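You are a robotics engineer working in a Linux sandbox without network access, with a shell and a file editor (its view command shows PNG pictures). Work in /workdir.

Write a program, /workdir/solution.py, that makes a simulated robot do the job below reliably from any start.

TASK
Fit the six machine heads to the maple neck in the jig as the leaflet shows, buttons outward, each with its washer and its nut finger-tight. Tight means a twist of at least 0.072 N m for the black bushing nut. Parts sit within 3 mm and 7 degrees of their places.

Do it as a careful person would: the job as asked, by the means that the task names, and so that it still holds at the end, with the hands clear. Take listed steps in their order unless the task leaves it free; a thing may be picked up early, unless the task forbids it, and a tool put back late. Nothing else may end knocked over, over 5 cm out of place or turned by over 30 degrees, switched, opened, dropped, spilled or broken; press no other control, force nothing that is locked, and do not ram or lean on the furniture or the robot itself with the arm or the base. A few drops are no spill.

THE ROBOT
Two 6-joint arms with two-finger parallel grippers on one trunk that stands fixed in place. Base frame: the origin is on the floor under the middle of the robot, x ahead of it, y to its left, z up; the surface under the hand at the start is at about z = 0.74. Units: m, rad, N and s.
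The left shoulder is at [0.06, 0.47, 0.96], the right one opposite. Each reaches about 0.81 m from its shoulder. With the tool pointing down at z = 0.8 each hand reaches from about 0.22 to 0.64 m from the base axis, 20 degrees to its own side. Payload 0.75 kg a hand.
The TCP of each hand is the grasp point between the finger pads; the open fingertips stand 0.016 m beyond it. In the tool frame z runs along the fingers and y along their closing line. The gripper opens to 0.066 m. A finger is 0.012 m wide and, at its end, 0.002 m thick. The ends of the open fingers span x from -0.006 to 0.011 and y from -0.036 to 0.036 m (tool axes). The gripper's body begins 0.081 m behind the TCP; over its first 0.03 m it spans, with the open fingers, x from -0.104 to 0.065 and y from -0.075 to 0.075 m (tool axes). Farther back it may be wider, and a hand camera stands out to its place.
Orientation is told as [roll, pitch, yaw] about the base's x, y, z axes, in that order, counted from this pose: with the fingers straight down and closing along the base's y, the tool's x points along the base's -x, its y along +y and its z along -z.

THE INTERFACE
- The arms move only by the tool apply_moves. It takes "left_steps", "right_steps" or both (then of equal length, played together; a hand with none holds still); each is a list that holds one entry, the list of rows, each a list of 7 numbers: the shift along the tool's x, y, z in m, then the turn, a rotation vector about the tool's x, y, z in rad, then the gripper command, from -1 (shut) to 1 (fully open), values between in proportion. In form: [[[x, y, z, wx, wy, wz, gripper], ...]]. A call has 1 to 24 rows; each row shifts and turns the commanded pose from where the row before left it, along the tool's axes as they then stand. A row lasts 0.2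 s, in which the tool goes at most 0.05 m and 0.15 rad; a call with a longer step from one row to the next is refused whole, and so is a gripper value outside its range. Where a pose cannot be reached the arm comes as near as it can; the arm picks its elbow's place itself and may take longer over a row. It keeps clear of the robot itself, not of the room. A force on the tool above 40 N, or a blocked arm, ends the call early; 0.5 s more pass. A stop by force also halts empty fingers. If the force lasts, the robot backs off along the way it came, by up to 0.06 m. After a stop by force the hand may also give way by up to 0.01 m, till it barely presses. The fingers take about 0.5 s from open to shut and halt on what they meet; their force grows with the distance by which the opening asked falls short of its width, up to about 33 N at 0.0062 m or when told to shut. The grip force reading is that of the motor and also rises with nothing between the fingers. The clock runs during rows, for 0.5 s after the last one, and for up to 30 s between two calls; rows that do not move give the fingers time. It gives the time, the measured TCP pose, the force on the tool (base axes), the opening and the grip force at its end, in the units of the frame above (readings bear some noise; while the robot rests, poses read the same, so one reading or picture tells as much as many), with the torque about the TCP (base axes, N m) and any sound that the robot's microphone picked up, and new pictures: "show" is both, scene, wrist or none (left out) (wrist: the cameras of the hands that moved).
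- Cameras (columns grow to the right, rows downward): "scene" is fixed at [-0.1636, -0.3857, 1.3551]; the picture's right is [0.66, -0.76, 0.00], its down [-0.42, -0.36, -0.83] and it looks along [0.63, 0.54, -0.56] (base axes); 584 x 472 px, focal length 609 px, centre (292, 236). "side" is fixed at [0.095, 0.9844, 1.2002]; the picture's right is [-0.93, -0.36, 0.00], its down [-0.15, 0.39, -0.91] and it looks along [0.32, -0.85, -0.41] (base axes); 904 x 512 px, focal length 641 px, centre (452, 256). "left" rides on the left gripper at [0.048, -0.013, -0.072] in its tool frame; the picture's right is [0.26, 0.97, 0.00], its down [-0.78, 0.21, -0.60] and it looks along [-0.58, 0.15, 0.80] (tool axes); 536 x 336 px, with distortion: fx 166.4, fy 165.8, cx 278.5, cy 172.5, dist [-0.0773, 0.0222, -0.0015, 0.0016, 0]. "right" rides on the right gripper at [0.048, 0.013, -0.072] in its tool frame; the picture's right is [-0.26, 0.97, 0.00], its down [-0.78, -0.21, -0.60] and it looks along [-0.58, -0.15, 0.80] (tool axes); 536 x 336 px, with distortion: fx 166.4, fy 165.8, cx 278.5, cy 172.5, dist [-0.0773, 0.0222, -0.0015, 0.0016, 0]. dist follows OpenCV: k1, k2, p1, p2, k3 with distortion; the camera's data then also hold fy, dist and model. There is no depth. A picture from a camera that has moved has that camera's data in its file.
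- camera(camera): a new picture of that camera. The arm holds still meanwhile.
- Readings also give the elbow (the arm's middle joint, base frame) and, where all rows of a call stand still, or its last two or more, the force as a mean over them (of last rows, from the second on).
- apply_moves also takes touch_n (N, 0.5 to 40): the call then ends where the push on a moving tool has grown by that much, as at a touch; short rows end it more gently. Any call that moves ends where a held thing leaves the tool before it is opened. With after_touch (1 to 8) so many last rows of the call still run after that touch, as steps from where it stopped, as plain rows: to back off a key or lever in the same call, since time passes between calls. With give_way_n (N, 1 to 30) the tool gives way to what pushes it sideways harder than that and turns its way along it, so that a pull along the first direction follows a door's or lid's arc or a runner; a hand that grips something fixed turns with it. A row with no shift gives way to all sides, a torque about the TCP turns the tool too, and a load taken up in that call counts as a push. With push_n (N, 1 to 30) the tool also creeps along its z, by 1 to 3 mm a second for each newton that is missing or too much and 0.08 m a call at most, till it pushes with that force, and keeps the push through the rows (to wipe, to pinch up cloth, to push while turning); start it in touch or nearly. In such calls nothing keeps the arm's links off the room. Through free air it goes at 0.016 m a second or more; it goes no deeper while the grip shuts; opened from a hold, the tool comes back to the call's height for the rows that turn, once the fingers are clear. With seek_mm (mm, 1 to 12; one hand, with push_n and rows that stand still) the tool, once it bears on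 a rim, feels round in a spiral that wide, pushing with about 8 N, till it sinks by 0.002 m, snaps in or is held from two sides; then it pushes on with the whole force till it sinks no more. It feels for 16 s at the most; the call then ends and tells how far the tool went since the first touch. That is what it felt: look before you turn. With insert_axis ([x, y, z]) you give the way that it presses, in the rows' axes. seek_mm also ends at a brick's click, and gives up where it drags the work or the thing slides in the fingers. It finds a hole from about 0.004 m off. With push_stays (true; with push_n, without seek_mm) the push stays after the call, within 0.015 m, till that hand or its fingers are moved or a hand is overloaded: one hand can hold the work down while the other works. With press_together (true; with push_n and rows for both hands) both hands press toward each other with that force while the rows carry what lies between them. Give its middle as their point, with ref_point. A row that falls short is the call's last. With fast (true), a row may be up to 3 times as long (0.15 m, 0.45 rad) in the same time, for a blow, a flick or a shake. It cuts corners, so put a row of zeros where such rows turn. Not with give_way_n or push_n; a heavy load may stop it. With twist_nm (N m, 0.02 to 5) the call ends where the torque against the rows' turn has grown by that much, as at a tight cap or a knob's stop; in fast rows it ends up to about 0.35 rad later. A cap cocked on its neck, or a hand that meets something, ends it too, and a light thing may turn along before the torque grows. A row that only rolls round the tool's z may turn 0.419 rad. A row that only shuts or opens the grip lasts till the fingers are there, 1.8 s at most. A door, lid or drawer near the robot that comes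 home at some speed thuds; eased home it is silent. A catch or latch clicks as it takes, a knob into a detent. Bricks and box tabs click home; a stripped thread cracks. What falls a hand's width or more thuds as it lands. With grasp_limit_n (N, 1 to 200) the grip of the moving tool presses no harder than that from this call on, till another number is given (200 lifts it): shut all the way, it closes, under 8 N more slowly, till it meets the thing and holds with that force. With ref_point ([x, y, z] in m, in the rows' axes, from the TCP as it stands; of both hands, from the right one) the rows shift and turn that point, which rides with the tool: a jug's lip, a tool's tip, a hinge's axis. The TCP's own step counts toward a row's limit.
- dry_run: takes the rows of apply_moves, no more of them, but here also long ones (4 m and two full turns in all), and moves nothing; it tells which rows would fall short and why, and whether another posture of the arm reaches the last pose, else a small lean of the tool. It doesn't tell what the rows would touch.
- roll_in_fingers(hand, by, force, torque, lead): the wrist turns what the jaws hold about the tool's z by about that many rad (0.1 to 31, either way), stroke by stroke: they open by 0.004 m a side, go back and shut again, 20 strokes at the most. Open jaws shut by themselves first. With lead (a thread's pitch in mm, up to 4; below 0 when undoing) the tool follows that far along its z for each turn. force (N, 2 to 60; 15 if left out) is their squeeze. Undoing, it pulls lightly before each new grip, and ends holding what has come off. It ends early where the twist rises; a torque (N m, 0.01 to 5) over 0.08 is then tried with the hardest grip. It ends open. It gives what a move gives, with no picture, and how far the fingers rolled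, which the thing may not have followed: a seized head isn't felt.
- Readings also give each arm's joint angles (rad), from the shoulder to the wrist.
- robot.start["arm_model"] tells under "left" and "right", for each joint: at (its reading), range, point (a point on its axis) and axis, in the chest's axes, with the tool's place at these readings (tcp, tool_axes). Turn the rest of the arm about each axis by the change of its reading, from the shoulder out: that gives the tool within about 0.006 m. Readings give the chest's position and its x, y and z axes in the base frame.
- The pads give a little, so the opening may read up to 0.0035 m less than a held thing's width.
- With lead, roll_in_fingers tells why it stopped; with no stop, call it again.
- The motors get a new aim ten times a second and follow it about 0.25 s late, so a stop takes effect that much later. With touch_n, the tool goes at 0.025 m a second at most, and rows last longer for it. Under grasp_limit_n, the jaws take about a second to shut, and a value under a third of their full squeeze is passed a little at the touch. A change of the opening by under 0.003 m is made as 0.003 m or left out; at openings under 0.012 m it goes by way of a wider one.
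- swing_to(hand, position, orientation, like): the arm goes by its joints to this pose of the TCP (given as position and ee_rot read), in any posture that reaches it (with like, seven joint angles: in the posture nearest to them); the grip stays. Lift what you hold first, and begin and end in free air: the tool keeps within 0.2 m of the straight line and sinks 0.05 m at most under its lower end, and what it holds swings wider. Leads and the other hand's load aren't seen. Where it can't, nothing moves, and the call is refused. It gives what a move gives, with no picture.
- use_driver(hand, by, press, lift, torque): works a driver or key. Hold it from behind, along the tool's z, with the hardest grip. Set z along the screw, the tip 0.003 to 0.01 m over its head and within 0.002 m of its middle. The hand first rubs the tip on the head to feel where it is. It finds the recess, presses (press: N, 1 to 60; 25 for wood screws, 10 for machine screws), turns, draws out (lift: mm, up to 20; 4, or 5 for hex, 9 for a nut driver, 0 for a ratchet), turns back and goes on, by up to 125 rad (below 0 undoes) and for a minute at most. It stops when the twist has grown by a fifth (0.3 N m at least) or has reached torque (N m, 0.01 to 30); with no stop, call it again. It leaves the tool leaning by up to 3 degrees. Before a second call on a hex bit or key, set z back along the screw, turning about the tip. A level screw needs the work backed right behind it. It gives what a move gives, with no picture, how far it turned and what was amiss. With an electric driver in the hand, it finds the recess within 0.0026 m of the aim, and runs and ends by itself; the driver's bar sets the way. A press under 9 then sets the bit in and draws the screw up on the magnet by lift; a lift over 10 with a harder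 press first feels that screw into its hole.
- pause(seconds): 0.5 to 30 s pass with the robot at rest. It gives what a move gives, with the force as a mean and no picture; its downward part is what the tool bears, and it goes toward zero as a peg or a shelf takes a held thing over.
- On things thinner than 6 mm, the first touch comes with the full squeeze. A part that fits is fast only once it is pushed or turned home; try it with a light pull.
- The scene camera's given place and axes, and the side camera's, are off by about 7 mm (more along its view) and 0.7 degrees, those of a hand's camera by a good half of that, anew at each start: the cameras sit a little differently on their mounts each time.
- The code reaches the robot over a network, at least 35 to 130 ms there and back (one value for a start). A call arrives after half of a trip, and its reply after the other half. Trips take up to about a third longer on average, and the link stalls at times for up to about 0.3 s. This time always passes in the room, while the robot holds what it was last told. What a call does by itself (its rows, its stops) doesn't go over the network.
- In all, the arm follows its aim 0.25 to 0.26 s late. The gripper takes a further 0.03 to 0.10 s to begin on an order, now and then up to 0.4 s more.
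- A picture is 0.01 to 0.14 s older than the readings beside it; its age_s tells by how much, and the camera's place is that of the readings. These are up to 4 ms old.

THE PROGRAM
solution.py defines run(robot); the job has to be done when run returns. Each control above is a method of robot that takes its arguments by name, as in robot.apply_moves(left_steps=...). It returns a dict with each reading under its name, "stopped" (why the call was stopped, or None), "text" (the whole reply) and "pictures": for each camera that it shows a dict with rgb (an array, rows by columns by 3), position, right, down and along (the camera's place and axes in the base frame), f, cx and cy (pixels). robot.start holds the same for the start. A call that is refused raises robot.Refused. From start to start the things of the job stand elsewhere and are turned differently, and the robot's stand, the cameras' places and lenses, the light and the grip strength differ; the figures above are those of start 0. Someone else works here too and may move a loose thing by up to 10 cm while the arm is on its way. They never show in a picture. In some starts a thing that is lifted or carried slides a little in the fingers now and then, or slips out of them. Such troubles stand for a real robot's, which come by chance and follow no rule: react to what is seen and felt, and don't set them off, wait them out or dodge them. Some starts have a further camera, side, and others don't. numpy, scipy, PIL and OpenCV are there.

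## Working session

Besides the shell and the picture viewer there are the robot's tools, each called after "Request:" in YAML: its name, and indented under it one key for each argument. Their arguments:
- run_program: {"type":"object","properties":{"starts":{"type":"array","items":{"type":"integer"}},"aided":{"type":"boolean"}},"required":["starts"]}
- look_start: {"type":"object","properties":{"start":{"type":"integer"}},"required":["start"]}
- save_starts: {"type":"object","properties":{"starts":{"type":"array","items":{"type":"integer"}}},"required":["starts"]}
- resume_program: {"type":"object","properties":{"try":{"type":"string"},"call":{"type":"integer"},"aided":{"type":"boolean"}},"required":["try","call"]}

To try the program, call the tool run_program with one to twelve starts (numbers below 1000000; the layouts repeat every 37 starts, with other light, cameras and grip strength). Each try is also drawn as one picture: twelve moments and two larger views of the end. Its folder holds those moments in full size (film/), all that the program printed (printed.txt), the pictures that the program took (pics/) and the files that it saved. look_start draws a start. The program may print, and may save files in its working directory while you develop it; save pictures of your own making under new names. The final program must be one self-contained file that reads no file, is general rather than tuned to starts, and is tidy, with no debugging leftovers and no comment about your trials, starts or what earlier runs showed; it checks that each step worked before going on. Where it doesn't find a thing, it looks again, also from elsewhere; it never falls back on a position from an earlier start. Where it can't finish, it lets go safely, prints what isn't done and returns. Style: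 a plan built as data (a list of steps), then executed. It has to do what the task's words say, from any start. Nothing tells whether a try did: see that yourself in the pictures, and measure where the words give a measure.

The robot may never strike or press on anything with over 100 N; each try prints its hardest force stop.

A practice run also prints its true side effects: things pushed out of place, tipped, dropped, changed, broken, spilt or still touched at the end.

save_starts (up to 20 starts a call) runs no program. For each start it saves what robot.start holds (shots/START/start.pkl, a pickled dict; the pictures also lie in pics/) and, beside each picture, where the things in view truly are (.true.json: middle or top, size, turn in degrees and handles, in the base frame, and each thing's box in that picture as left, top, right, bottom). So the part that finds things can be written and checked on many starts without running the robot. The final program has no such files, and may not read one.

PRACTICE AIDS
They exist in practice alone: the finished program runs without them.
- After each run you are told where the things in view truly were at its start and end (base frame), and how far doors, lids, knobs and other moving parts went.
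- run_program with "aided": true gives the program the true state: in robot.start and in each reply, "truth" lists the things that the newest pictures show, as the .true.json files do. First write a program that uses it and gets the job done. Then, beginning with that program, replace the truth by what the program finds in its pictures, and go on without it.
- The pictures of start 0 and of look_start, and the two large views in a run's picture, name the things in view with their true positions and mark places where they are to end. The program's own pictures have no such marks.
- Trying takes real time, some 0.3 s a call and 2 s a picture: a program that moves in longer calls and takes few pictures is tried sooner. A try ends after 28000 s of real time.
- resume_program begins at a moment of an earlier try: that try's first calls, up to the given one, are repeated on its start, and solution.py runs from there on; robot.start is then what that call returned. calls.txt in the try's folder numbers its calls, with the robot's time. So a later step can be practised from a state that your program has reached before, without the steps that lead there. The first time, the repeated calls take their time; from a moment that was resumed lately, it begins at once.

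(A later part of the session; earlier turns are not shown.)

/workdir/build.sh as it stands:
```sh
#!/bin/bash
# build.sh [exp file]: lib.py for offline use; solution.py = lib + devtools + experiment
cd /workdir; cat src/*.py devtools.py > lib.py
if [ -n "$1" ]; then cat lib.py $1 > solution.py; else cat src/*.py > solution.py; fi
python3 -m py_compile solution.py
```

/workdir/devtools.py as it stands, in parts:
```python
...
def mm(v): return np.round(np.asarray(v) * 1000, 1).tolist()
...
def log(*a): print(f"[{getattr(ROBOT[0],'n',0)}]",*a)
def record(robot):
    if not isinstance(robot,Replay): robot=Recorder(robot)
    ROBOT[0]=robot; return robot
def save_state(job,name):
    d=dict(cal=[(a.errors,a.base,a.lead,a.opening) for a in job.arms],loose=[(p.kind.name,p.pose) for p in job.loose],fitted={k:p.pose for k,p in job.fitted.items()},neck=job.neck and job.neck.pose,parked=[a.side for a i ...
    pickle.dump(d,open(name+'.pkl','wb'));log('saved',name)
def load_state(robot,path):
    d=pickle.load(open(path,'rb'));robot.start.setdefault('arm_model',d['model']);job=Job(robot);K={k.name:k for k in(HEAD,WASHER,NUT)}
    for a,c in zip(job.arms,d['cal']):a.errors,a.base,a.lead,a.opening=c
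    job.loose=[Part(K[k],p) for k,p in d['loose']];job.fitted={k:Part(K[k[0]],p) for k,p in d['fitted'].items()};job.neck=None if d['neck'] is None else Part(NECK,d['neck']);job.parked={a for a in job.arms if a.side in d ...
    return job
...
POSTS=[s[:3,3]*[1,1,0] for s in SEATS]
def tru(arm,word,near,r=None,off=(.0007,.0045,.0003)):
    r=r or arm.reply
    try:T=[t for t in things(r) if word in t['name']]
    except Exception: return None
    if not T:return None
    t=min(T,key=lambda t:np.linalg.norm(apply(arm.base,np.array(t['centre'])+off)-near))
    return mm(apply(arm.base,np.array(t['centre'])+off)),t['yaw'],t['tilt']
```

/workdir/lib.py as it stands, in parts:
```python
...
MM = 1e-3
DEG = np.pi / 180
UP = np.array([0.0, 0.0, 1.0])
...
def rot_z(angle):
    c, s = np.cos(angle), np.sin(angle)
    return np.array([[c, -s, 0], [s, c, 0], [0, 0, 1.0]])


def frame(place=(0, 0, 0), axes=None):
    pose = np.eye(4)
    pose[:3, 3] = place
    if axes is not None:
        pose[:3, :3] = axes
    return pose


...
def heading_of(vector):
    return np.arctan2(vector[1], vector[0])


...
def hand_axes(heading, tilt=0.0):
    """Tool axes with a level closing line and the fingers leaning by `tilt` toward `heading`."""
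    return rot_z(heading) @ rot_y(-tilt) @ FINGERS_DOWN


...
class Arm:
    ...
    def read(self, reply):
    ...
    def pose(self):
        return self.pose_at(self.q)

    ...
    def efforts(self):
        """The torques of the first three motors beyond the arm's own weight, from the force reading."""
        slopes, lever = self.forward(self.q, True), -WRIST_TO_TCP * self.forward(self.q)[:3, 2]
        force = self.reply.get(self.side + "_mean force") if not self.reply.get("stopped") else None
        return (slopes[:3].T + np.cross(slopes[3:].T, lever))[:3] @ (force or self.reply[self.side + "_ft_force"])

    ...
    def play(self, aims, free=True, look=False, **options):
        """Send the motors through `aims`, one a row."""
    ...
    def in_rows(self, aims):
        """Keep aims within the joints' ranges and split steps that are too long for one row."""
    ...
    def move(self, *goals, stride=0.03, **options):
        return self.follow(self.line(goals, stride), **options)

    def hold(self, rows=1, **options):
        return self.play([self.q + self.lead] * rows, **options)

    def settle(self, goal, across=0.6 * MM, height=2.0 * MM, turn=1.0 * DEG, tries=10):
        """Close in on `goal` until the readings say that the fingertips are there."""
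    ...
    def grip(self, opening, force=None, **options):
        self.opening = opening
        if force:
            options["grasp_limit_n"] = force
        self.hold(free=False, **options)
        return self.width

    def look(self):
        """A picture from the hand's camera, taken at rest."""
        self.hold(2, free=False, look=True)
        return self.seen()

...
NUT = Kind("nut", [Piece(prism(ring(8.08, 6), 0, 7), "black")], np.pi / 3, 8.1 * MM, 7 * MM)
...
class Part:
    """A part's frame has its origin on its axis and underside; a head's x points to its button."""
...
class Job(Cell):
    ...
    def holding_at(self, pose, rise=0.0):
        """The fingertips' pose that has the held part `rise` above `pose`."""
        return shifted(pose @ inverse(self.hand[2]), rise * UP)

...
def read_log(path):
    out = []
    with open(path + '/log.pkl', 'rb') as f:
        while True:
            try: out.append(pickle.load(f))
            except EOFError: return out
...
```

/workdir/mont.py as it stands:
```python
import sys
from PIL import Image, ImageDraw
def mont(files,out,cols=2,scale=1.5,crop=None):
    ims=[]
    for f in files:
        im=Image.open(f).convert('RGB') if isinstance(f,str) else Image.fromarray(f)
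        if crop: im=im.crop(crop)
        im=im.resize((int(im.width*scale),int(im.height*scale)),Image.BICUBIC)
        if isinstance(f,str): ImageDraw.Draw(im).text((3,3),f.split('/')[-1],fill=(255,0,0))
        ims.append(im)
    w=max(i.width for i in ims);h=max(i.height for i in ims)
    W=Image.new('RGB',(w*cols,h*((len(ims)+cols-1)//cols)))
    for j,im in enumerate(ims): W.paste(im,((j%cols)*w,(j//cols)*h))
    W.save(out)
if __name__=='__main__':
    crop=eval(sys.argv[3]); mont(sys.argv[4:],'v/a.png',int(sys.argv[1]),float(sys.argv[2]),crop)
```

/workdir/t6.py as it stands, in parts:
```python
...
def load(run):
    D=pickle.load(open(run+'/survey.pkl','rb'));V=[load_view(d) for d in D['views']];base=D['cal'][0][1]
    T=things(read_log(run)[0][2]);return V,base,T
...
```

```bash
cd /workdir; python3 - <<'E'
from lib import *
L=read_log('runs/019_start0')
for n in (46,47,49,51,53):
    r=L[n][2];print(n,L[n][1] if n>46 else '',r['stopped'],r['right_joint angles'],r['right_torque'],r['right_ft_force'],[k for k in r if not k.startswith(('left','right'))])
    print('   ',repr(r['text'][:200]),repr(r['text'][-250:]))
E
P=runs/019_start0/pics; ls $P; python3 mont.py 3 3 "(180,90,380,240)" $(ls $P/*right.png | tail -6)
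```

```text
46  None [0.857, 0.976, 0.0, 0.866, -0.059, 1.306, -0.047] [-0.16, 0.28, 0.0] [-3.8, -5.0, 5.3] ['stopped', 'text', 't', 'chest position', 'chest axes', 'truth', 'pictures']
    't: 897.7\nleft_position: [0.3633, 0.3651, 1.0169]\nleft_ee_rot: [-0.056, -0.007, 0.03]\nleft_ft_force: [2.3, -0.3, -1.3]\nleft_mean force: [2.02, -0.84, -0.4]\nleft_torque: [-0.01, 0.0, 0.02]\nleft_gripper_' "976, 0.0, 0.866, -0.059, 1.306, -0.047]\nright_elbow: [0.2448, -0.257, 1.0788]\nright joints allow a turn about the tool's z of: [2.967, -2.967]\nchest position: [-0.0001, 0.0, 0.96]\nchest axes: [[1.0, 0.0, 0.0001], [0.0, 1.0, 0.0], [-0.0001, 0.0, 1.0]]"
47 {'hand': 'right', 'by': 3.1, 'force': 10, 'torque': 0.09, 'lead': 1.0} None [0.859, 1.004, 0.0, 0.813, -0.061, 1.346, 2.026] [0.08, -0.21, 0.02] [-7.8, -7.6, -0.3] ['stopped', 'text', 't', 'chest position', 'chest axes', 'fingers rolled', 'strokes', 'truth', 'pictures']
    't: 920.8\nleft_position: [0.3635, 0.3652, 1.0172]\nleft_ee_rot: [-0.056, -0.01, 0.03]\nleft_ft_force: [1.4, 0.4, -1.0]\nleft_mean force: [1.28, -0.23, -0.22]\nleft_torque: [-0.03, -0.01, -0.01]\nleft_grippe' 'p_force: 0.0\nright_joint angles: [0.859, 1.004, 0.0, 0.813, -0.061, 1.346, 2.026]\nright_elbow: [0.246, -0.2539, 1.0709]\nchest position: [-0.0, 0.0, 0.96]\nchest axes: [[1.0, 0.0, 0.0], [0.0, 1.0, 0.0], [0.0, 0.0, 1.0]]\nfingers rolled: 3.107\nstrokes: 4'
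49 {'hand': 'right', 'by': 6.3, 'force': 10, 'torque': 0.09, 'lead': 1.0} None [0.86, 1.004, 0.0, 0.829, -0.065, 1.332, 2.595] [-0.1, 0.15, -0.06] [4.3, 5.0, 1.7] ['stopped', 'text', 't', 'chest position', 'chest axes', 'fingers rolled', 'strokes', 'truth', 'pictures']
    't: 983.0\nleft_position: [0.3634, 0.3653, 1.0183]\nleft_ee_rot: [-0.056, -0.012, 0.03]\nleft_ft_force: [0.4, -1.2, 0.7]\nleft_mean force: [0.22, -0.11, 0.01]\nleft_torque: [0.0, -0.02, -0.03]\nleft_gripper_' 'asp_force: 0.0\nright_joint angles: [0.86, 1.004, 0.0, 0.829, -0.065, 1.332, 2.595]\nright_elbow: [0.246, -0.2539, 1.0709]\nchest position: [-0.0, 0.0, 0.96]\nchest axes: [[1.0, 0.0, 0.0], [0.0, 1.0, 0.0], [0.0, 0.0, 1.0]]\nfingers rolled: 4.73\nstrokes: 5'
51 {'hand': 'right', 'by': 18.9, 'force': 10, 'torque': 0.09, 'lead': 1.0} the arm has no room for the strokes [0.859, 1.004, 0.0, 0.822, -0.066, 1.344, 2.96] [0.03, 0.08, -0.01] [-1.2, -0.5, 0.0] ['stopped', 'text', 't', 'chest position', 'chest axes', 'fingers rolled', 'strokes', 'truth', 'pictures']
    't: 1017.9\nleft_position: [0.3633, 0.3653, 1.0184]\nleft_ee_rot: [-0.056, -0.012, 0.031]\nleft_ft_force: [0.0, 0.1, 0.0]\nleft_torque: [0.01, -0.01, -0.03]\nleft_gripper_width: 0.0252\nleft_grasp_force: 0.0' '04, 0.0, 0.822, -0.066, 1.344, 2.96]\nright_elbow: [0.246, -0.2539, 1.0709]\nchest position: [-0.0, 0.0, 0.96]\nchest axes: [[1.0, 0.0, 0.0], [0.0, 1.0, 0.0], [0.0, 0.0, 1.0]]\nfingers rolled: 1.396\nstrokes: 4\nstopped: the arm has no room for the strokes'
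53 {'hand': 'right', 'by': 31, 'force': 10, 'torque': 0.09, 'lead': 1.0} the arm has no room for the strokes [0.859, 1.004, 0.0, 0.827, -0.066, 1.34, 2.587] [0.26, -0.1, 0.02] [-7.4, -8.4, -0.8] ['stopped', 'text', 't', 'chest position', 'chest axes', 'fingers rolled', 'strokes', 'truth', 'pictures']
    't: 1041.4\nleft_position: [0.3633, 0.3653, 1.0184]\nleft_ee_rot: [-0.056, -0.012, 0.031]\nleft_ft_force: [0.4, 0.3, -0.3]\nleft_torque: [-0.02, -0.02, 0.01]\nleft_gripper_width: 0.0252\nleft_grasp_force: 0.' '04, 0.0, 0.827, -0.066, 1.34, 2.587]\nright_elbow: [0.246, -0.2539, 1.0709]\nchest position: [-0.0, 0.0, 0.96]\nchest axes: [[1.0, 0.0, 0.0], [0.0, 1.0, 0.0], [0.0, 0.0, 1.0]]\nfingers rolled: 0.611\nstrokes: 3\nstopped: the arm has no room for the strokes'
482_right.json
482_right.png
487_left.json
487_left.png
494_left.json
494_left.png
498_left.json
498_left.png
501_left.json
501_left.png
508_right.json
508_right.png
514_right.json
514_right.png
517_right.json
517_right.png
528_right.json
528_right.png
530_right.json
530_right.png
533_right.json
533_right.png
536_right.json
536_right.png
538_right.json
538_right.png
541_right.json
541_right.png
```

View /workdir/v/a.png

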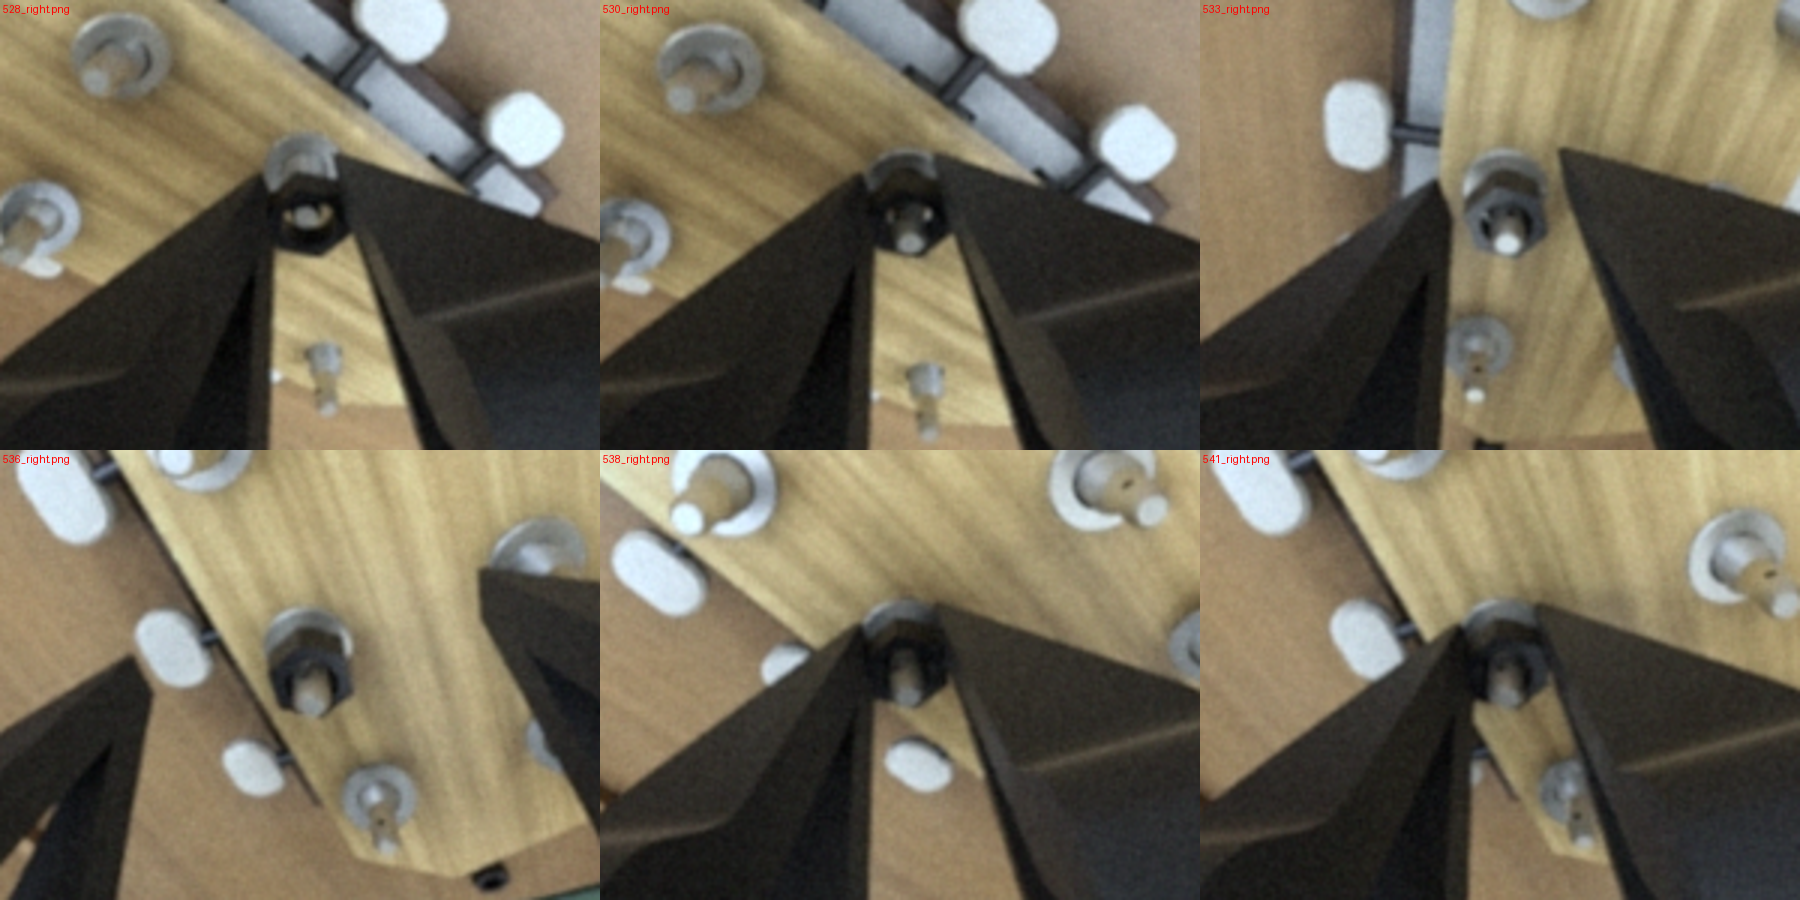

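```bash
cd /workdir
grep -n "" runs/019_start0/calls.txt | sed -n 470,476p
cat > exp.py <<'E'
def run(robot):
    robot=record(robot)
    j=load_state(robot,'/workdir/runs/019_start0/nut.pkl');held,axes,side=pickle.load(open('/workdir/runs/019_start0/held.pkl','rb'));arm=j.arms[1]
    post=POSTS[4];j.hand=(arm,Part(NUT,np.eye(4)),held)
    at=lambda z,a=0:j.holding_at(frame(post,rot_z(-a*DEG)@axes),z)
    def say(w):
        v=arm.look();r=arm.reply;log(w,mm((arm.pose@held)[:3,3]-post),np.round(arm.efforts(),1),r['right_torque'][2],mm(arm.width),round(arm.q[5],3),mm(arm.lead[5]),tru(arm,'nut',post+.045*UP),tru(arm,'head',post+.02*UP)[0][2],r.get('sound') or '');return v
    def roll(deg,step=.4,**o):
        n=int(abs(deg*DEG)/step)+1;aim=arm.q+arm.lead;sg=np.sign(deg)*arm.signs[5]
        return arm.play([aim+np.r_[0,0,0,0,0,sg*abs(deg)*DEG*k/n] for k in range(1,n+1)],free=False,**o)
    last=0
    arm.move(at(.054,-120),stride=.003);arm.settle(at(.053,-120),across=.5*MM,turn=.7*DEG,tries=6)
    for a in (-120,-105,-60,0,80,140):
        arm.move(at(.0435,last or -120),stride=.002,free=False)
        if last:roll(a-last,.13)
        last=a or 1e-6;say(f'down {a}')
        arm.move(at(.050,last),stride=.002,free=False);say('   up')
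    arm.move(at(.044,last),stride=.002,free=False)
    arm.grip(.023);roll(-300);arm.move(at(.0425,-160),stride=.002);arm.settle(at(.0425,-160),across=.8*MM,height=1*MM,tries=6);say('back')
    for k in range(11):
        arm.grip(0.,force=9);say('  gripped');st=roll(240,twist_nm=.06);say(f'stroke {k} {st}')
        if st:break
        arm.grip(.023);roll(-240)
    save_state(j,'seated')
    for force in (9,20,200):
        arm.grip(0.,force=force);say(f'force {force}')
        for k in range(6):roll(5);say('  5')
E
./build.sh exp.py
```

```text
470:470 894.1 s apply_moves
471:471 895.1 s apply_moves
472:472 896.7 s apply_moves
473:473 897.7 s apply_moves
474:474 920.8 s roll_in_fingers
475:475 920.8 s camera
476:476 983.0 s roll_in_fingers
```

Request:
resume_program:
  try: "019_start0"
  call: 471
  aided: true

```text
start 0: the program ran to its end; ended at 1071 s after 131 calls; force stops 0; side effects: nt nut0 is still touched; picture: runs/020_start0/film.png
truly, at the start (base frame, m): maple guitar neck middle [0.592, 0.18, 0.753], turned -90.0 degrees; black machine head middle [0.371, 0.18, 0.763], turned -167.0 degrees; steel washer middle [0.286, 0.175, 0.741], turned 82.0 degrees; black machine head middle [0.343, 0.553, 0.763], turned -58.0 degrees; steel washer middle [0.332, 0.098, 0.741], turned 90.0 degrees; black machine head middle [0.335, 0.483, 0.763], turned 79.0 degrees; steel washer middle [0.37, -0.048, 0.741], turned 105.0 degrees; black machine head middle [0.323, 0.3, 0.763], turned -69.0 degrees; steel washer middle [0.372, -0.113, 0.741], turned 55.0 degrees; black machine head middle [0.337, 0.412, 0.763], turned -165.0 degrees; steel washer middle [0.281, 0.013, 0.741], turned 95.0 degrees; black machine head middle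 [0.373, 0.043, 0.763], turned 131.0 degrees; steel washer middle [0.314, -0.106, 0.741], turned 92.0 degrees; black bushing nut middle [0.328, 0.155, 0.743], turned -115.0 degrees; black bushing nut middle [0.383, 0.237, 0.743], turned -56.0 degrees; black bushing nut middle [0.381, 0.106, 0.743], turned 37.0 degrees
truly, at the end (base frame, m): maple guitar neck middle [0.463, 0.194, 0.778], turned -90.0 degrees; black machine head middle [0.5, -0.087, 0.775], turned -90.0 degrees; steel washer middle [0.286, 0.175, 0.741], turned 82.0 degrees; black machine head middle [0.425, -0.044, 0.776], turned 89.0 degrees; steel washer middle [0.485, -0.086, 0.78], turned 67.0 degrees; black machine head middle [0.5, -0.045, 0.775], turned -91.0 degrees; steel washer middle [0.485, -0.044, 0.78], turned 37.0 degrees; black machine head middle [0.425, -0.002, 0.775], turned 90.0 degrees; steel washer middle [0.441, -0.086, 0.78], turned 75.0 degrees; black machine head middle [0.425, -0.087, 0.775], turned 90.0 degrees; steel washer middle [0.441, -0.002, 0.78], turned -15.0 degrees; black machine head middle [0.5, -0.003, 0.775], turned -90.0 degrees; steel washer middle [0.441, -0.045, 0.78], turned 132.0 degrees; black bushing nut middle [0.44, -0.045, 0.784], turned -44.0 degrees; black bushing nut middle [0.383, 0.237, 0.743], turned -56.0 degrees; black bushing nut middle [0.381, 0.106, 0.743], turned 37.0 degrees
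4] [ 0.   0.1 -0.5] 0.01 14.5 -2.834 0.3 ([-22.0, -0.5, 44.0], -44.0, 0) 36.0 
[89] stroke 8 stopped in row 4 (right hand): the held thing left the tool; the commanded pose is now the measured one [7.9, -4.8, 44.2] [-0.1 -0.3  0.9] 0.0 0.0 -1.801 1.1 ([-22.0, -0.5, 44.0], -45.0, 0) 36.0 
[89] saved seated
[91] force 9 [8.0, -4.6, 44.3] [-0.2 -0.3  0.8] -0.02 0.0 -1.801 1.0 ([-22.0, -0.5, 44.0], -45.0, 0) 36.0 
[93]   5 [8.3, -4.1, 42.7] [-0.2  0.1 -1.2] 0.02 0.0 -1.722 10.1 ([-22.0, -0.5, 44.0], -45.0, 0) 36.0 
[95]   5 [8.2, -4.3, 42.5] [-0.   0.3 -0.6] -0.04 0.0 -1.629 3.5 ([-22.0, -0.5, 44.0], -45.0, 0) 36.0 
[97]   5 [8.1, -4.6, 43.1] [-0.1  0.2  1.2] 0.05 0.0 -1.549 11.4 ([-22.0, -0.5, 44.0], -45.0, 0) 36.0 
[99]   5 [8.6, -4.6, 42.5] [-0.2  0.4 -0.7] -0.04 0.0 -1.454 3.6 ([-22.0, -0.5, 44.0], -45.0, 0) 36.0 
[101]   5 [8.0, -5.2, 42.7] [-0.3  0.3  0.6] 0.06 0.0 -1.372 8.8 ([-22.0, -0.5, 44.0], -45.0, 0) 36.0 
[103]   5 [8.6, -5.1, 42.9] [-0.4  0.1  0.4] 0.02 0.0 -1.283 7.2 ([-22.0, -0.5, 44.0], -45.0, 0) 36.0 
[105] force 20 [8.8, -5.1, 43.0] [-0.3  0.1  0.4] 0.01 0.0 -1.283 7.3 ([-22.0, -0.5, 44.0], -45.0, 0) 36.0 
[107]   5 [9.6, -5.2, 42.6] [-0.2 -0.1  0.1] 0.05 0.0 -1.199 10.0 ([-22.0, -0.5, 44.0], -45.0, 0) 36.0 
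[109]   5 [9.7, -5.5, 42.5] [-0.3 -0.8 -1.5] 0.04 0.0 -1.115 13.3 ([-22.0, -0.5, 44.0], -45.0, 0) 36.0 
[111]   5 [9.5, -5.9, 42.9] [-0.3 -1.1 -1.5] 0.07 0.0 -1.026 12.2 ([-22.0, -0.5, 44.0], -45.0, 0) 36.0 
[113]   5 [9.8, -6.4, 42.7] [-0.6 -0.8 -0. ] 0.11 0.2 -0.942 15.3 ([-22.0, -0.5, 44.0], -45.0, 0) 36.0 
[115]   5 [9.9, -7.3, 42.7] [-0.6 -1.3 -0.9] 0.04 0.2 -0.857 17.2 ([-22.0, -0.5, 44.0], -45.0, 0) 36.0 
[117]   5 [10.2, -7.6, 42.9] [-0.7 -0.9 -0.5] 0.01 0.0 -0.763 10.5 ([-22.0, -0.5, 44.0], -45.0, 0) 36.0 
[119] force 200 [10.2, -7.5, 42.9] [-0.3 -0.5 -0.4] 0.04 0.0 -0.763 10.5 ([-22.0, -0.5, 44.0], -44.0, 0) 36.0 
[121]   5 [10.3, -6.8, 42.9] [-0.3 -0.3  0.4] 0.08 0.0 -0.676 11.1 ([-22.0, -0.5, 44.0], -44.0, 0) 36.0 
[123]   5 [9.8, -5.8, 43.5] [-0.4 -0.2  0.2] 0.02 0.0 -0.585 7.3 ([-22.0, -0.5, 44.0], -44.0, 0) 36.0 
[125]   5 [9.6, -5.2, 44.0] [-0.4 -0.6  0.1] 0.03 0.0 -0.501 10.2 ([-22.0, -0.5, 44.0], -44.0, 0) 36.0 
[127]   5 [9.9, -3.7, 45.0] [-0.1  0.1 -0.9] -0.01 0.0 -0.408 4.6 ([-22.0, -0.5, 44.0], -44.0, 0) 36.0 
[129]   5 [9.7, -3.6, 44.8] [-0.2 -0.1 -0.3] 0.02 0.0 -0.328 12.1 ([-22.0, -0.5, 44.0], -44.0, 0) 36.0 
[131]   5 [9.8, -3.8, 44.7] [-0.1 -0.3 -0.2] -0.01 0.0 -0.232 3.2 ([-22.0, -0.5, 44.0], -44.0, 0) 36.0
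```

```bash
cd /workdir; head -34 runs/020_start0/printed.txt | cut -c1-230
```

```text
[4] down -120 [0.6, 0.5, 45.7] [ 0.  -4.  -2.2] 0.0 13.2 -2.143 -4.1 ([-21.0, 0.5, 50.0], -37.0, 0) 36.0 
[6]    up [0.2, 0.8, 51.3] [-0.   4.1  0.7] 0.03 13.2 -2.143 -4.0 ([-21.0, 0.5, 55.0], -37.0, 0) 35.0 
[9] down -105 [0.9, 0.6, 45.6] [ 0.  -3.7 -1.2] 0.05 13.2 -1.887 1.8 ([-21.0, 0.5, 50.0], -52.0, 1) 36.0 
[11]    up [-0.9, -0.6, 46.7] [-0.   5.6  0.5] 0.02 13.2 -1.883 1.6 ([-22.1, -1.5, 51.0], -52.0, 1) 37.0 
[14] down -60 [1.5, 0.9, 45.6] [ 0.3 -3.4 -0.5] 0.01 13.2 -1.1 4.1 ([-20.0, 0.5, 50.0], -97.0, 2) 36.0 
[16]    up [-0.6, 0.0, 46.4] [-0.2  5.1  0.3] -0.01 13.2 -1.094 -1.2 ([-22.0, -0.5, 51.0], -97.0, 1) 37.0 
[19] down 0 [0.9, 0.3, 46.0] [0.1 2.7 0.1] 0.08 13.2 -0.056 3.3 ([-21.0, -0.5, 50.0], -157.0, 1) 36.0 
[21]    up [-0.4, -0.1, 46.5] [-0.1  5.1  0.3] 0.02 13.2 -0.049 6.6 ([-22.0, -0.5, 51.0], -157.0, 1) 37.0 
[24] down 80 [0.0, -0.6, 46.1] [-0.1  3.3  1.1] 0.04 13.2 1.352 2.7 ([-22.1, -1.5, 50.0], 123.0, 1) 36.0 
[26]    up [0.0, -0.6, 47.1] [-0.   0.6  1.9] 0.06 13.2 1.355 6.5 ([-22.0, -0.5, 51.0], 123.0, 1) 37.0 
[29] down 140 [0.0, -0.3, 44.7] [-0.2 -3.1 -1.3] -0.03 13.2 2.406 3.2 ([-22.0, -0.5, 49.0], 63.0, 0) 35.0 
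[31]    up [-0.7, -0.4, 45.5] [-0.2  1.2  2. ] 0.05 13.2 2.405 1.2 ([-22.0, -0.5, 50.0], 63.0, 0) 36.0 
[37] back [-0.1, -0.6, 43.7] [0.  0.  1.1] -0.03 23.3 -2.839 5.7 ([-22.0, -0.5, 49.0], 63.0, 0) 35.0 
[39]   gripped [0.4, -0.3, 43.8] [ 0.3 -0.3  0.8] -0.01 13.7 -2.833 -0.3 ([-22.0, -0.5, 49.0], 63.0, 0) 36.0 
[41] stroke 0 None [0.9, -0.2, 44.1] [ 0.2 -0.6  1. ] 0.04 13.7 1.354 1.3 ([-20.0, -0.5, 50.0], -176.0, 3) 37.0 
[45]   gripped [0.7, 0.4, 42.8] [ 0.2 -0.3  0.5] 0.04 13.7 -2.835 1.9 ([-22.0, -0.5, 49.0], -176.0, 0) 36.0 
[47] stroke 1 None [0.7, 0.1, 43.5] [0.2 0.  0.1] 0.06 13.7 1.351 4.1 ([-20.0, -0.5, 49.0], -56.0, 3) 38.0 
[51]   gripped [1.3, 0.8, 45.3] [ 0.2 -0.2  0.6] -0.02 13.7 -2.833 -0.1 ([-22.0, -0.5, 48.0], -56.0, 0) 36.0 
[53] stroke 2 None [1.8, 0.3, 44.5] [ 0.5 -0.1 -0.1] 0.01 13.7 1.347 8.4 ([-19.0, -0.5, 48.0], 65.0, 5) 37.0 
[57]   gripped [1.4, 0.4, 45.2] [ 0.  -0.3  0.4] -0.04 13.7 -2.833 -0.5 ([-21.0, -0.5, 47.0], 65.0, 0) 36.0 
[59] stroke 3 None [0.4, 0.6, 44.2] [ 0.3 -0.4  0.4] 0.05 13.7 1.349 5.8 ([-21.0, -0.5, 48.0], -175.0, 2) 37.0 
[63]   gripped [0.4, 0.0, 44.1] [ 0.3 -0.4  0.6] 0.01 13.7 -2.831 -2.9 ([-21.0, -0.5, 47.0], -177.0, 0) 36.0 
[65] stroke 4 None [1.5, 0.1, 43.7] [-0.   0.7  1.4] 0.03 13.7 1.353 2.7 ([-20.0, -0.5, 46.0], -57.0, 2) 37.0 
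[69]   gripped [1.0, 0.4, 43.5] [ 0.1  0.3 -0.3] -0.03 13.7 -2.829 -4.6 ([-22.0, -0.5, 46.0], -56.0, 0) 35.0 
[71] stroke 5 None [1.0, 0.1, 43.9] [ 0.3 -0.3  0.6] 0.06 13.7 1.346 9.1 ([-20.0, -0.5, 47.0], 65.0, 3) 38.0 
[75]   gripped [1.1, 0.5, 43.5] [ 0.1 -0.2  0.5] 0.06 13.7 -2.837 3.3 ([-22.0, -0.5, 45.0], 65.0, 0) 36.0 
[77] stroke 6 None [0.4, 0.3, 42.5] [ 0.2 -0.3  0.5] 0.03 13.7 1.352 3.7 ([-21.0, -0.5, 45.0], -175.0, 2) 37.0 
[81]   gripped [1.7, 0.7, 43.7] [ 0.1  0.5 -0.5] 0.0 13.7 -2.832 -1.1 ([-22.0, -0.5, 45.0], -174.0, 0) 35.0 
[83] stroke 7 None [-0.6, 0.3, 42.1] [ 0.3 -0.4 -1.2] 0.03 14.3 1.347 7.8 ([-21.0, -0.5, 44.0], -44.0, 0) 36.0 
[87]   gripped [0.4, 0.4, 43.4] [ 0.   0.1 -0.5] 0.01 14.5 -2.834 0.3 ([-22.0, -0.5, 44.0], -44.0, 0) 36.0 
[89] stroke 8 stopped in row 4 (right hand): the held thing left the tool; the commanded pose is now the measured one [7.9, -4.8, 44.2] [-0.1 -0.3  0.9] 0.0 0.0 -1.801 1.1 ([-22.0, -0.5, 44.0], -45.0, 0) 36.0 
[89] saved seated
[91] force 9 [8.0, -4.6, 44.3] [-0.2 -0.3  0.8] -0.02 0.0 -1.801 1.0 ([-22.0, -0.5, 44.0], -45.0, 0) 36.0 
[93]   5 [8.3, -4.1, 42.7] [-0.2  0.1 -1.2] 0.02 0.0 -1.722 10.1 ([-22.0, -0.5, 44.0], -45.0, 0) 36.0 
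```

```bash
cd /workdir
cat > exp.py <<'E'
def run(robot):
    robot=record(robot)
    j=load_state(robot,'/workdir/runs/019_start0/nut.pkl');arm=j.arms[1];arm.opening=.023
    post=POSTS[4]
    def say(w):
        v=arm.look();T=[arm.reply['right_torque'][2]];r=arm.reply
        for k in range(3):arm.hold(1,free=False);T.append(arm.reply['right_torque'][2])
        log(w,mm(arm.pose[:3,3]-post),np.round(arm.efforts(),1),round(np.mean(T),3),round(np.std(T),3),mm(arm.width),'yaw',round(heading_of(-arm.pose[:,0])/DEG,1),mm(arm.lead[5]),tru(arm,'nut',post+.045*UP,r),tru(arm,'head',post+.02*UP,r)[1],[k for k in arm.reply if 'sound' in k or 'heard' in k]);return v
    at=lambda a,z=.042:frame(post+z*UP,hand_axes(a*DEG))
    h=-44+180
    arm.move(at(h,.065));arm.move(at(h),stride=.003);arm.settle(at(h),across=.6*MM,height=1*MM,tries=8);say('there')
    for force in (6,12,200):
        arm.grip(0.,force=force,);arm.hold(8,free=False);say(f'force {force}')
        q0=arm.q+arm.lead
        for k in range(1,9):
            arm.play([q0+np.r_[0,0,0,0,0,arm.signs[5]*(1.5*k)*DEG]],free=False);say(f'  {1.5*k}')
            if arm.reply['stopped']:log(arm.reply['stopped']);return
        arm.play(arm.in_rows([q0]),free=False);arm.grip(.023);arm.settle(at(h),across=.6*MM,height=1*MM,tries=8)
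    log(arm.reply['text'][-300:])
E
./build.sh exp.py; python3 - <<'E'
from lib import *
L=read_log('runs/020_start0')
for n in (82,83,84,85,86):print(n,L[n][2]['t'],L[n][2]['right_gripper_width'],L[n][2]['right_joint angles'][-1],L[n][2]['right_ee_rot'])
E
grep -n "" runs/020_start0/calls.txt | sed -n 553,557p
```

```text
82 1024.3 0.0143 1.34 [-0.049, -0.054, -0.463]
83 1025.3 0.0143 1.347 [-0.047, -0.056, -0.469]
84 1026.3 0.0233 1.349 [-0.047, -0.056, -0.476]
85 1029.0 0.0233 -2.824 [0.072, -0.005, -2.587]
86 1030.4 0.0145 -2.834 [0.07, -0.007, -2.576]
553:553 1024.3 s apply_moves
554:554 1025.3 s apply_moves
555:555 1026.3 s apply_moves
556:556 1029.0 s apply_moves
557:557 1030.4 s apply_moves
```

```bash
cd /workdir; sed -i 's/h=-44+180/h=46/; s/arm.move(at(h,.065));//' exp.py; ./build.sh exp.py
```

```text
(no output)
```

Request:
resume_program:
  try: "020_start0"
  call: 555
  aided: true

```text
start 0: the program ran to its end; ended at 1172 s after 169 calls; force stops 0; side effects: none; picture: runs/021_start0/film.png
truly, at the start (base frame, m): maple guitar neck middle [0.592, 0.18, 0.753], turned -90.0 degrees; black machine head middle [0.371, 0.18, 0.763], turned -167.0 degrees; steel washer middle [0.286, 0.175, 0.741], turned 82.0 degrees; black machine head middle [0.343, 0.553, 0.763], turned -58.0 degrees; steel washer middle [0.332, 0.098, 0.741], turned 90.0 degrees; black machine head middle [0.335, 0.483, 0.763], turned 79.0 degrees; steel washer middle [0.37, -0.048, 0.741], turned 105.0 degrees; black machine head middle [0.323, 0.3, 0.763], turned -69.0 degrees; steel washer middle [0.372, -0.113, 0.741], turned 55.0 degrees; black machine head middle [0.337, 0.412, 0.763], turned -165.0 degrees; steel washer middle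 [0.281, 0.013, 0.741], turned 95.0 degrees; black machine head middle [0.373, 0.043, 0.763], turned 131.0 degrees; steel washer middle [0.314, -0.106, 0.741], turned 92.0 degrees; black bushing nut middle [0.328, 0.155, 0.743], turned -115.0 degrees; black bushing nut middle [0.383, 0.237, 0.743], turned -56.0 degrees; black bushing nut middle [0.381, 0.106, 0.743], turned 37.0 degrees
truly, at the end (base frame, m): maple guitar neck middle [0.463, 0.194, 0.778], turned -90.0 degrees; black machine head middle [0.5, -0.087, 0.775], turned -90.0 degrees; steel washer middle [0.286, 0.175, 0.741], turned 82.0 degrees; black machine head middle [0.424, -0.044, 0.776], turned 87.0 degrees; steel washer middle [0.485, -0.087, 0.78], turned 67.0 degrees; black machine head middle [0.5, -0.045, 0.775], turned -91.0 degrees; steel washer middle [0.485, -0.045, 0.78], turned 37.0 degrees; black machine head middle [0.425, -0.002, 0.775], turned 90.0 degrees; steel washer middle [0.441, -0.087, 0.78], turned 75.0 degrees; black machine head middle [0.425, -0.087, 0.775], turned 90.0 degrees; steel washer middle [0.441, -0.003, 0.78], turned -16.0 degrees; black machine head middle [0.5, -0.003, 0.775], turned -90.0 degrees; steel washer middle [0.441, -0.046, 0.78], turned 128.0 degrees; black bushing nut middle [0.44, -0.045, 0.784], turned -45.0 degrees; black bushing nut middle [0.383, 0.237, 0.743], turned -56.0 degrees; black bushing nut middle [0.381, 0.106, 0.743], turned 37.0 degrees
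 [ 0.1 -0.4  0.8] 0.072 0.026 14.5 yaw 34.5 10.7 ([-22.0, -0.5, 44.0], -47.0, 0) 88.0 []
[65] force 12 [0.4, 0.2, 41.4] [-0.  -0.9  0.1] -0.032 0.013 13.7 yaw 45.7 -3.5 ([-22.0, -0.5, 44.0], -46.0, 0) 88.0 []
[70]   1.5 [0.2, 0.1, 41.5] [ 0.  -0.2  0.7] 0.028 0.013 13.7 yaw 44.6 2.7 ([-22.0, -0.5, 44.0], -46.0, 0) 88.0 []
[75]   3.0 [0.3, 0.1, 41.3] [ 0.1 -2.1 -2.2] -0.01 0.025 13.7 yaw 43.5 8.3 ([-22.0, -0.5, 44.0], -46.0, 0) 88.0 []
[80]   4.5 [0.2, 0.0, 41.2] [ 0.  -0.6 -0.9] 0.067 0.031 13.7 yaw 41.8 7.7 ([-22.0, -0.5, 44.0], -47.0, 0) 88.0 []
[85]   6.0 [0.2, 0.0, 41.4] [-0.  -0.4  0.9] 0.058 0.023 13.7 yaw 40.2 6.0 ([-22.0, -0.5, 44.0], -48.0, 0) 88.0 []
[90]   7.5 [0.4, 0.2, 41.0] [ 0.1 -0.5  0.5] 0.068 0.026 13.7 yaw 38.9 8.1 ([-22.0, -0.5, 44.0], -49.0, 0) 88.0 []
[95]   9.0 [0.6, 0.3, 40.4] [ 0.2 -1.4 -1.7] 0.04 0.007 13.9 yaw 37.3 6.4 ([-22.0, -0.5, 44.0], -50.0, 0) 88.0 []
[100]   10.5 [0.4, 0.3, 40.5] [ 0.  -0.  -0.5] 0.1 0.019 13.9 yaw 36.0 11.5 ([-22.0, -0.5, 44.0], -51.0, 0) 87.0 []
[105]   12.0 [0.4, 0.2, 40.6] [-0.2  0.1 -0.1] 0.058 0.013 13.9 yaw 34.5 11.4 ([-22.0, -0.5, 44.0], -53.0, 0) 87.0 []
[120] force 200 [-0.3, 0.1, 41.3] [ 0.1  0.2 -0.4] -0.028 0.016 13.2 yaw 46.0 -1.3 ([-22.0, -0.5, 44.0], -46.0, 0) 87.0 []
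[125]   1.5 [-0.3, 0.1, 41.5] [0.1 0.  0.1] 0.022 0.022 13.2 yaw 44.9 5.8 ([-22.0, -0.5, 44.0], -46.0, 0) 87.0 []
[130]   3.0 [-0.3, 0.0, 41.5] [ 0.3  0.3 -0.1] 0.065 0.021 13.0 yaw 43.9 15.4 ([-22.0, -0.5, 44.0], -47.0, 0) 87.0 []
[135]   4.5 [-0.3, 0.0, 41.7] [ 0.3 -0.1  0.2] 0.055 0.005 13.0 yaw 42.0 7.5 ([-22.0, -0.5, 44.0], -48.0, 0) 87.0 []
[140]   6.0 [-0.2, -0.2, 41.6] [ 0.2  0.1 -0. ] 0.098 0.011 13.0 yaw 40.7 10.6 ([-22.0, -0.5, 44.0], -49.0, 0) 87.0 []
[145]   7.5 [-0.2, -0.3, 41.7] [0.2 0.1 0.1] 0.078 0.018 13.0 yaw 39.3 13.0 ([-22.0, -0.5, 45.0], -51.0, 0) 87.0 []
[150]   9.0 [-0.2, -0.3, 41.8] [ 0.1 -0.1 -0.2] 0.1 0.007 13.0 yaw 37.8 13.2 ([-22.0, -0.5, 45.0], -52.0, 0) 87.0 []
[155]   10.5 [-0.2, -0.3, 41.7] [ 0.1 -0.  -0.1] 0.095 0.023 13.0 yaw 36.2 12.5 ([-22.0, -0.5, 45.0], -53.0, 0) 87.0 []
[160]   12.0 [-0.1, -0.3, 41.7] [0.  0.2 0.1] 0.122 0.019 13.0 yaw 34.8 14.2 ([-22.0, -0.5, 45.0], -55.0, 0) 87.0 []
[169] : 0.0231
right_grasp_force: 0.1
right_joint angles: [0.855, 1.018, 0.0, 0.798, -0.059, 1.344, 0.07]
right_elbow: [0.2482, -0.2542, 1.067]
right joints allow a turn about the tool's z of: [2.967, -3.142]
chest position: [-0.0, 0.0, 0.96]
chest axes: [[1.0, 0.0, 0.0], [0.0, 1.0, 0.0], [0.0, 0.0, 1.0]]
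```

```bash
cd /workdir; head -11 runs/021_start0/printed.txt | cut -c1-230
```

```text
[11] there [0.4, 0.2, 41.1] [ 0.1 -0.3  0.1] 0.028 0.015 23.3 yaw 46.0 -0.5 ([-22.0, -0.5, 44.0], -44.0, 0) 89.0 []
[17] force 6 [0.2, -0.2, 41.1] [-0.  -0.8  0.1] -0.005 0.021 13.7 yaw 46.0 0.6 ([-22.0, -0.5, 44.0], -44.0, 0) 89.0 []
[22]   1.5 [-0.7, -0.4, 41.0] [-0.  -0.5  1.1] 0.038 0.026 13.7 yaw 45.0 7.7 ([-22.0, -0.5, 44.0], -44.0, 0) 89.0 []
[27]   3.0 [-0.5, -0.4, 40.9] [-0.1 -1.6 -1. ] 0.06 0.012 13.9 yaw 43.5 9.9 ([-22.0, -0.5, 44.0], -44.0, 0) 89.0 []
[32]   4.5 [-0.4, -0.3, 40.9] [ 0.  -1.4 -0.7] 0.02 0.019 14.1 yaw 41.9 6.5 ([-22.0, -0.5, 44.0], -45.0, 0) 88.0 []
[37]   6.0 [-0.4, -0.1, 40.8] [ 0.2 -1.6 -1.2] 0.078 0.008 14.1 yaw 40.4 8.5 ([-22.0, -0.5, 44.0], -46.0, 0) 88.0 []
[42]   7.5 [-0.4, -0.4, 40.5] [-0.1 -0.1  0.8] 0.057 0.008 14.3 yaw 38.7 5.2 ([-22.0, -0.5, 44.0], -46.0, 0) 88.0 []
[47]   9.0 [-0.3, -0.4, 40.5] [-0.3 -0.8 -0.5] 0.032 0.018 14.3 yaw 37.6 10.7 ([-22.0, -0.5, 44.0], -47.0, 0) 88.0 []
[52]   10.5 [-0.2, -0.3, 40.4] [ 0.1 -1.4 -1.9] 0.062 0.019 14.5 yaw 36.1 12.7 ([-22.0, -0.5, 44.0], -47.0, 0) 88.0 []
[57]   12.0 [-0.3, -0.4, 40.6] [ 0.1 -0.4  0.8] 0.072 0.026 14.5 yaw 34.5 10.7 ([-22.0, -0.5, 44.0], -47.0, 0) 88.0 []
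[65] force 12 [0.4, 0.2, 41.4] [-0.  -0.9  0.1] -0.032 0.013 13.7 yaw 45.7 -3.5 ([-22.0, -0.5, 44.0], -46.0, 0) 88.0 []
```

```bash
cd /workdir; python3 - <<'E'
s=open('exp.py').read()
i=s.index('    for force in')
s=s[:i]+'''    arm.grip(0.,force=200);say('grip')
    q0=arm.q+arm.lead
    for k in range(1,16):
        arm.play([q0+np.r_[0,0,0,0,0,arm.signs[5]*(4*k)*DEG]],free=False);say(f'  {4*k}')
        if arm.reply['stopped']:log(arm.reply['stopped']);return
        if k in (4,7):arm.grip(.023);say('open');arm.grip(0.);say('shut')
    arm.grip(.023);say('open')
    for n,kw,r in read_log('.')[1:]:
        if 'crack' in r['text'] or 'sound' in r['text'] or 'heard' in r['text']:log(r['t'],r['text'][-200:])
'''
open('exp.py','w').write(s)
E
./build.sh exp.py
```

```text
(no output)
```

Request:
resume_program:
  try: "020_start0"
  call: 555
  aided: true

```text
start 0: the program ran to its end; ended at 1122 s after 113 calls; force stops 0; side effects: none; picture: runs/022_start0/film.png
truly, at the start (base frame, m): maple guitar neck middle [0.592, 0.18, 0.753], turned -90.0 degrees; black machine head middle [0.371, 0.18, 0.763], turned -167.0 degrees; steel washer middle [0.286, 0.175, 0.741], turned 82.0 degrees; black machine head middle [0.343, 0.553, 0.763], turned -58.0 degrees; steel washer middle [0.332, 0.098, 0.741], turned 90.0 degrees; black machine head middle [0.335, 0.483, 0.763], turned 79.0 degrees; steel washer middle [0.37, -0.048, 0.741], turned 105.0 degrees; black machine head middle [0.323, 0.3, 0.763], turned -69.0 degrees; steel washer middle [0.372, -0.113, 0.741], turned 55.0 degrees; black machine head middle [0.337, 0.412, 0.763], turned -165.0 degrees; steel washer middle [0.281, 0.013, 0.741], turned 95.0 degrees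; black machine head middle [0.373, 0.043, 0.763], turned 131.0 degrees; steel washer middle [0.314, -0.106, 0.741], turned 92.0 degrees; black bushing nut middle [0.328, 0.155, 0.743], turned -115.0 degrees; black bushing nut middle [0.383, 0.237, 0.743], turned -56.0 degrees; black bushing nut middle [0.381, 0.106, 0.743], turned 37.0 degrees
truly, at the end (base frame, m): maple guitar neck middle [0.463, 0.194, 0.778], turned -90.0 degrees; black machine head middle [0.5, -0.087, 0.775], turned -90.0 degrees; steel washer middle [0.286, 0.175, 0.741], turned 82.0 degrees; black machine head middle [0.425, -0.044, 0.776], turned 88.0 degrees; steel washer middle [0.484, -0.087, 0.78], turned 67.0 degrees; black machine head middle [0.5, -0.045, 0.775], turned -91.0 degrees; steel washer middle [0.484, -0.045, 0.78], turned 37.0 degrees; black machine head middle [0.425, -0.003, 0.775], turned 90.0 degrees; steel washer middle [0.441, -0.087, 0.78], turned 75.0 degrees; black machine head middle [0.425, -0.087, 0.775], turned 90.0 degrees; steel washer middle [0.441, -0.003, 0.78], turned -16.0 degrees; black machine head middle [0.5, -0.003, 0.775], turned -90.0 degrees; steel washer middle [0.441, -0.045, 0.78], turned 126.0 degrees; black bushing nut middle [0.44, -0.045, 0.784], turned -90.0 degrees; black bushing nut middle [0.383, 0.237, 0.743], turned -56.0 degrees; black bushing nut middle [0.381, 0.106, 0.743], turned 37.0 degrees
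5] [-0.2  0.3 -0.3] -0.012 0.013 23.3 yaw 45.8 -4.6 ([-22.0, -0.5, 44.0], -44.0, 0) 89.0 []
[13] grip [0.3, 0.2, 41.5] [ 0.2 -0.2  0.5] -0.025 0.011 13.0 yaw 45.9 -4.1 ([-22.0, -0.5, 44.0], -44.0, 0) 89.0 []
[18]   4 [0.3, 0.0, 41.5] [ 0.3  0.2 -0.5] 0.02 0.012 13.0 yaw 42.1 -1.0 ([-22.0, -0.5, 44.0], -47.0, 0) 89.0 []
[23]   8 [0.4, 0.1, 41.4] [ 0.   0.2 -0.4] 0.032 0.022 13.0 yaw 38.4 4.1 ([-22.0, -0.5, 44.0], -51.0, 0) 89.0 []
[28]   12 [0.1, 0.1, 41.5] [ 0.4 -0.1 -0.8] 0.082 0.044 13.0 yaw 34.5 6.1 ([-22.0, -0.5, 44.0], -55.0, 0) 89.0 []
[33]   16 [0.0, 0.2, 41.6] [ 0.1 -0.5  0.3] 0.128 0.023 13.0 yaw 30.7 9.0 ([-22.0, -0.5, 44.0], -58.0, 0) 88.0 []
[38] open [1.4, 0.9, 44.0] [-0.  -0.6  0.2] 0.012 0.004 23.1 yaw 30.3 3.4 ([-22.0, -0.5, 44.0], -59.0, 0) 88.0 []
[43] shut [1.6, 0.8, 44.0] [ 0.2 -1.3 -1.3] 0.052 0.019 13.0 yaw 30.2 2.6 ([-22.0, -0.5, 44.0], -59.0, 0) 88.0 []
[48]   20 [1.7, 0.8, 44.0] [-0.  -1.  -0.5] 0.148 0.008 13.0 yaw 26.8 12.8 ([-22.0, -0.5, 44.0], -62.0, 0) 88.0 []
[53]   24 [1.5, 0.9, 44.0] [-0.  -1.2 -0.7] 0.13 0.016 13.0 yaw 22.7 11.0 ([-22.0, -0.5, 44.0], -65.0, 0) 88.0 []
[58]   28 [1.5, 0.7, 44.0] [-0.1 -0.3 -1. ] 0.175 0.036 13.0 yaw 18.7 10.8 ([-22.0, -0.5, 44.0], -69.0, 0) 88.0 []
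[63] open [1.1, 1.0, 43.7] [ 0.  -0.  -0.6] 0.002 0.024 23.1 yaw 17.9 -3.2 ([-22.0, -0.5, 44.0], -69.0, 0) 88.0 []
[68] shut [1.6, 0.4, 43.6] [-0.2 -0.4 -0.5] 0.022 0.018 13.2 yaw 18.0 -1.1 ([-22.0, -0.5, 44.0], -69.0, 0) 88.0 []
[73]   32 [1.7, 0.4, 43.7] [-0.1 -0.4  0.3] 0.21 0.044 13.2 yaw 14.9 16.5 ([-22.0, -0.5, 44.0], -72.0, 0) 88.0 []
[78]   36 [1.6, 0.3, 43.7] [-0.1 -0.2  0.6] 0.198 0.044 13.2 yaw 10.7 13.0 ([-22.0, -0.5, 44.0], -76.0, 0) 88.0 []
[83]   40 [1.5, 0.4, 43.6] [-0.4 -0.5  1.1] 0.23 0.014 13.2 yaw 7.0 18.1 ([-22.0, -0.5, 44.0], -79.0, 0) 88.0 []
[88]   44 [1.7, 0.3, 43.5] [-0.3 -1.3 -0.8] 0.232 0.024 13.2 yaw 3.1 20.1 ([-22.0, -0.5, 44.0], -83.0, 0) 88.0 []
[93]   48 [2.1, 0.2, 43.5] [-0.4 -1.3 -0.8] 0.232 0.031 13.4 yaw -0.8 23.4 ([-22.0, -0.5, 44.0], -86.0, 0) 88.0 []
[98]   52 [2.4, 0.1, 43.5] [-0.5 -1.5 -0.8] 0.225 0.04 13.4 yaw -4.7 25.0 ([-22.0, -0.5, 44.0], -87.0, 0) 88.0 []
[103]   56 [2.6, -0.3, 43.7] [-0.6 -1.4 -0.5] 0.23 0.031 13.9 yaw -8.8 25.2 ([-22.0, -0.5, 44.0], -89.0, 0) 88.0 []
[108]   60 [2.9, -0.6, 43.8] [-0.6 -1.5 -0.6] 0.227 0.025 14.1 yaw -12.8 26.2 ([-22.0, -0.5, 44.0], -90.0, 0) 88.0 []
[113] open [3.0, 1.1, 44.2] [-0.2 -0.1  0.6] 0.028 0.018 23.1 yaw -14.4 -2.0 ([-22.0, -0.5, 44.0], -90.0, 0) 88.0 []
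```

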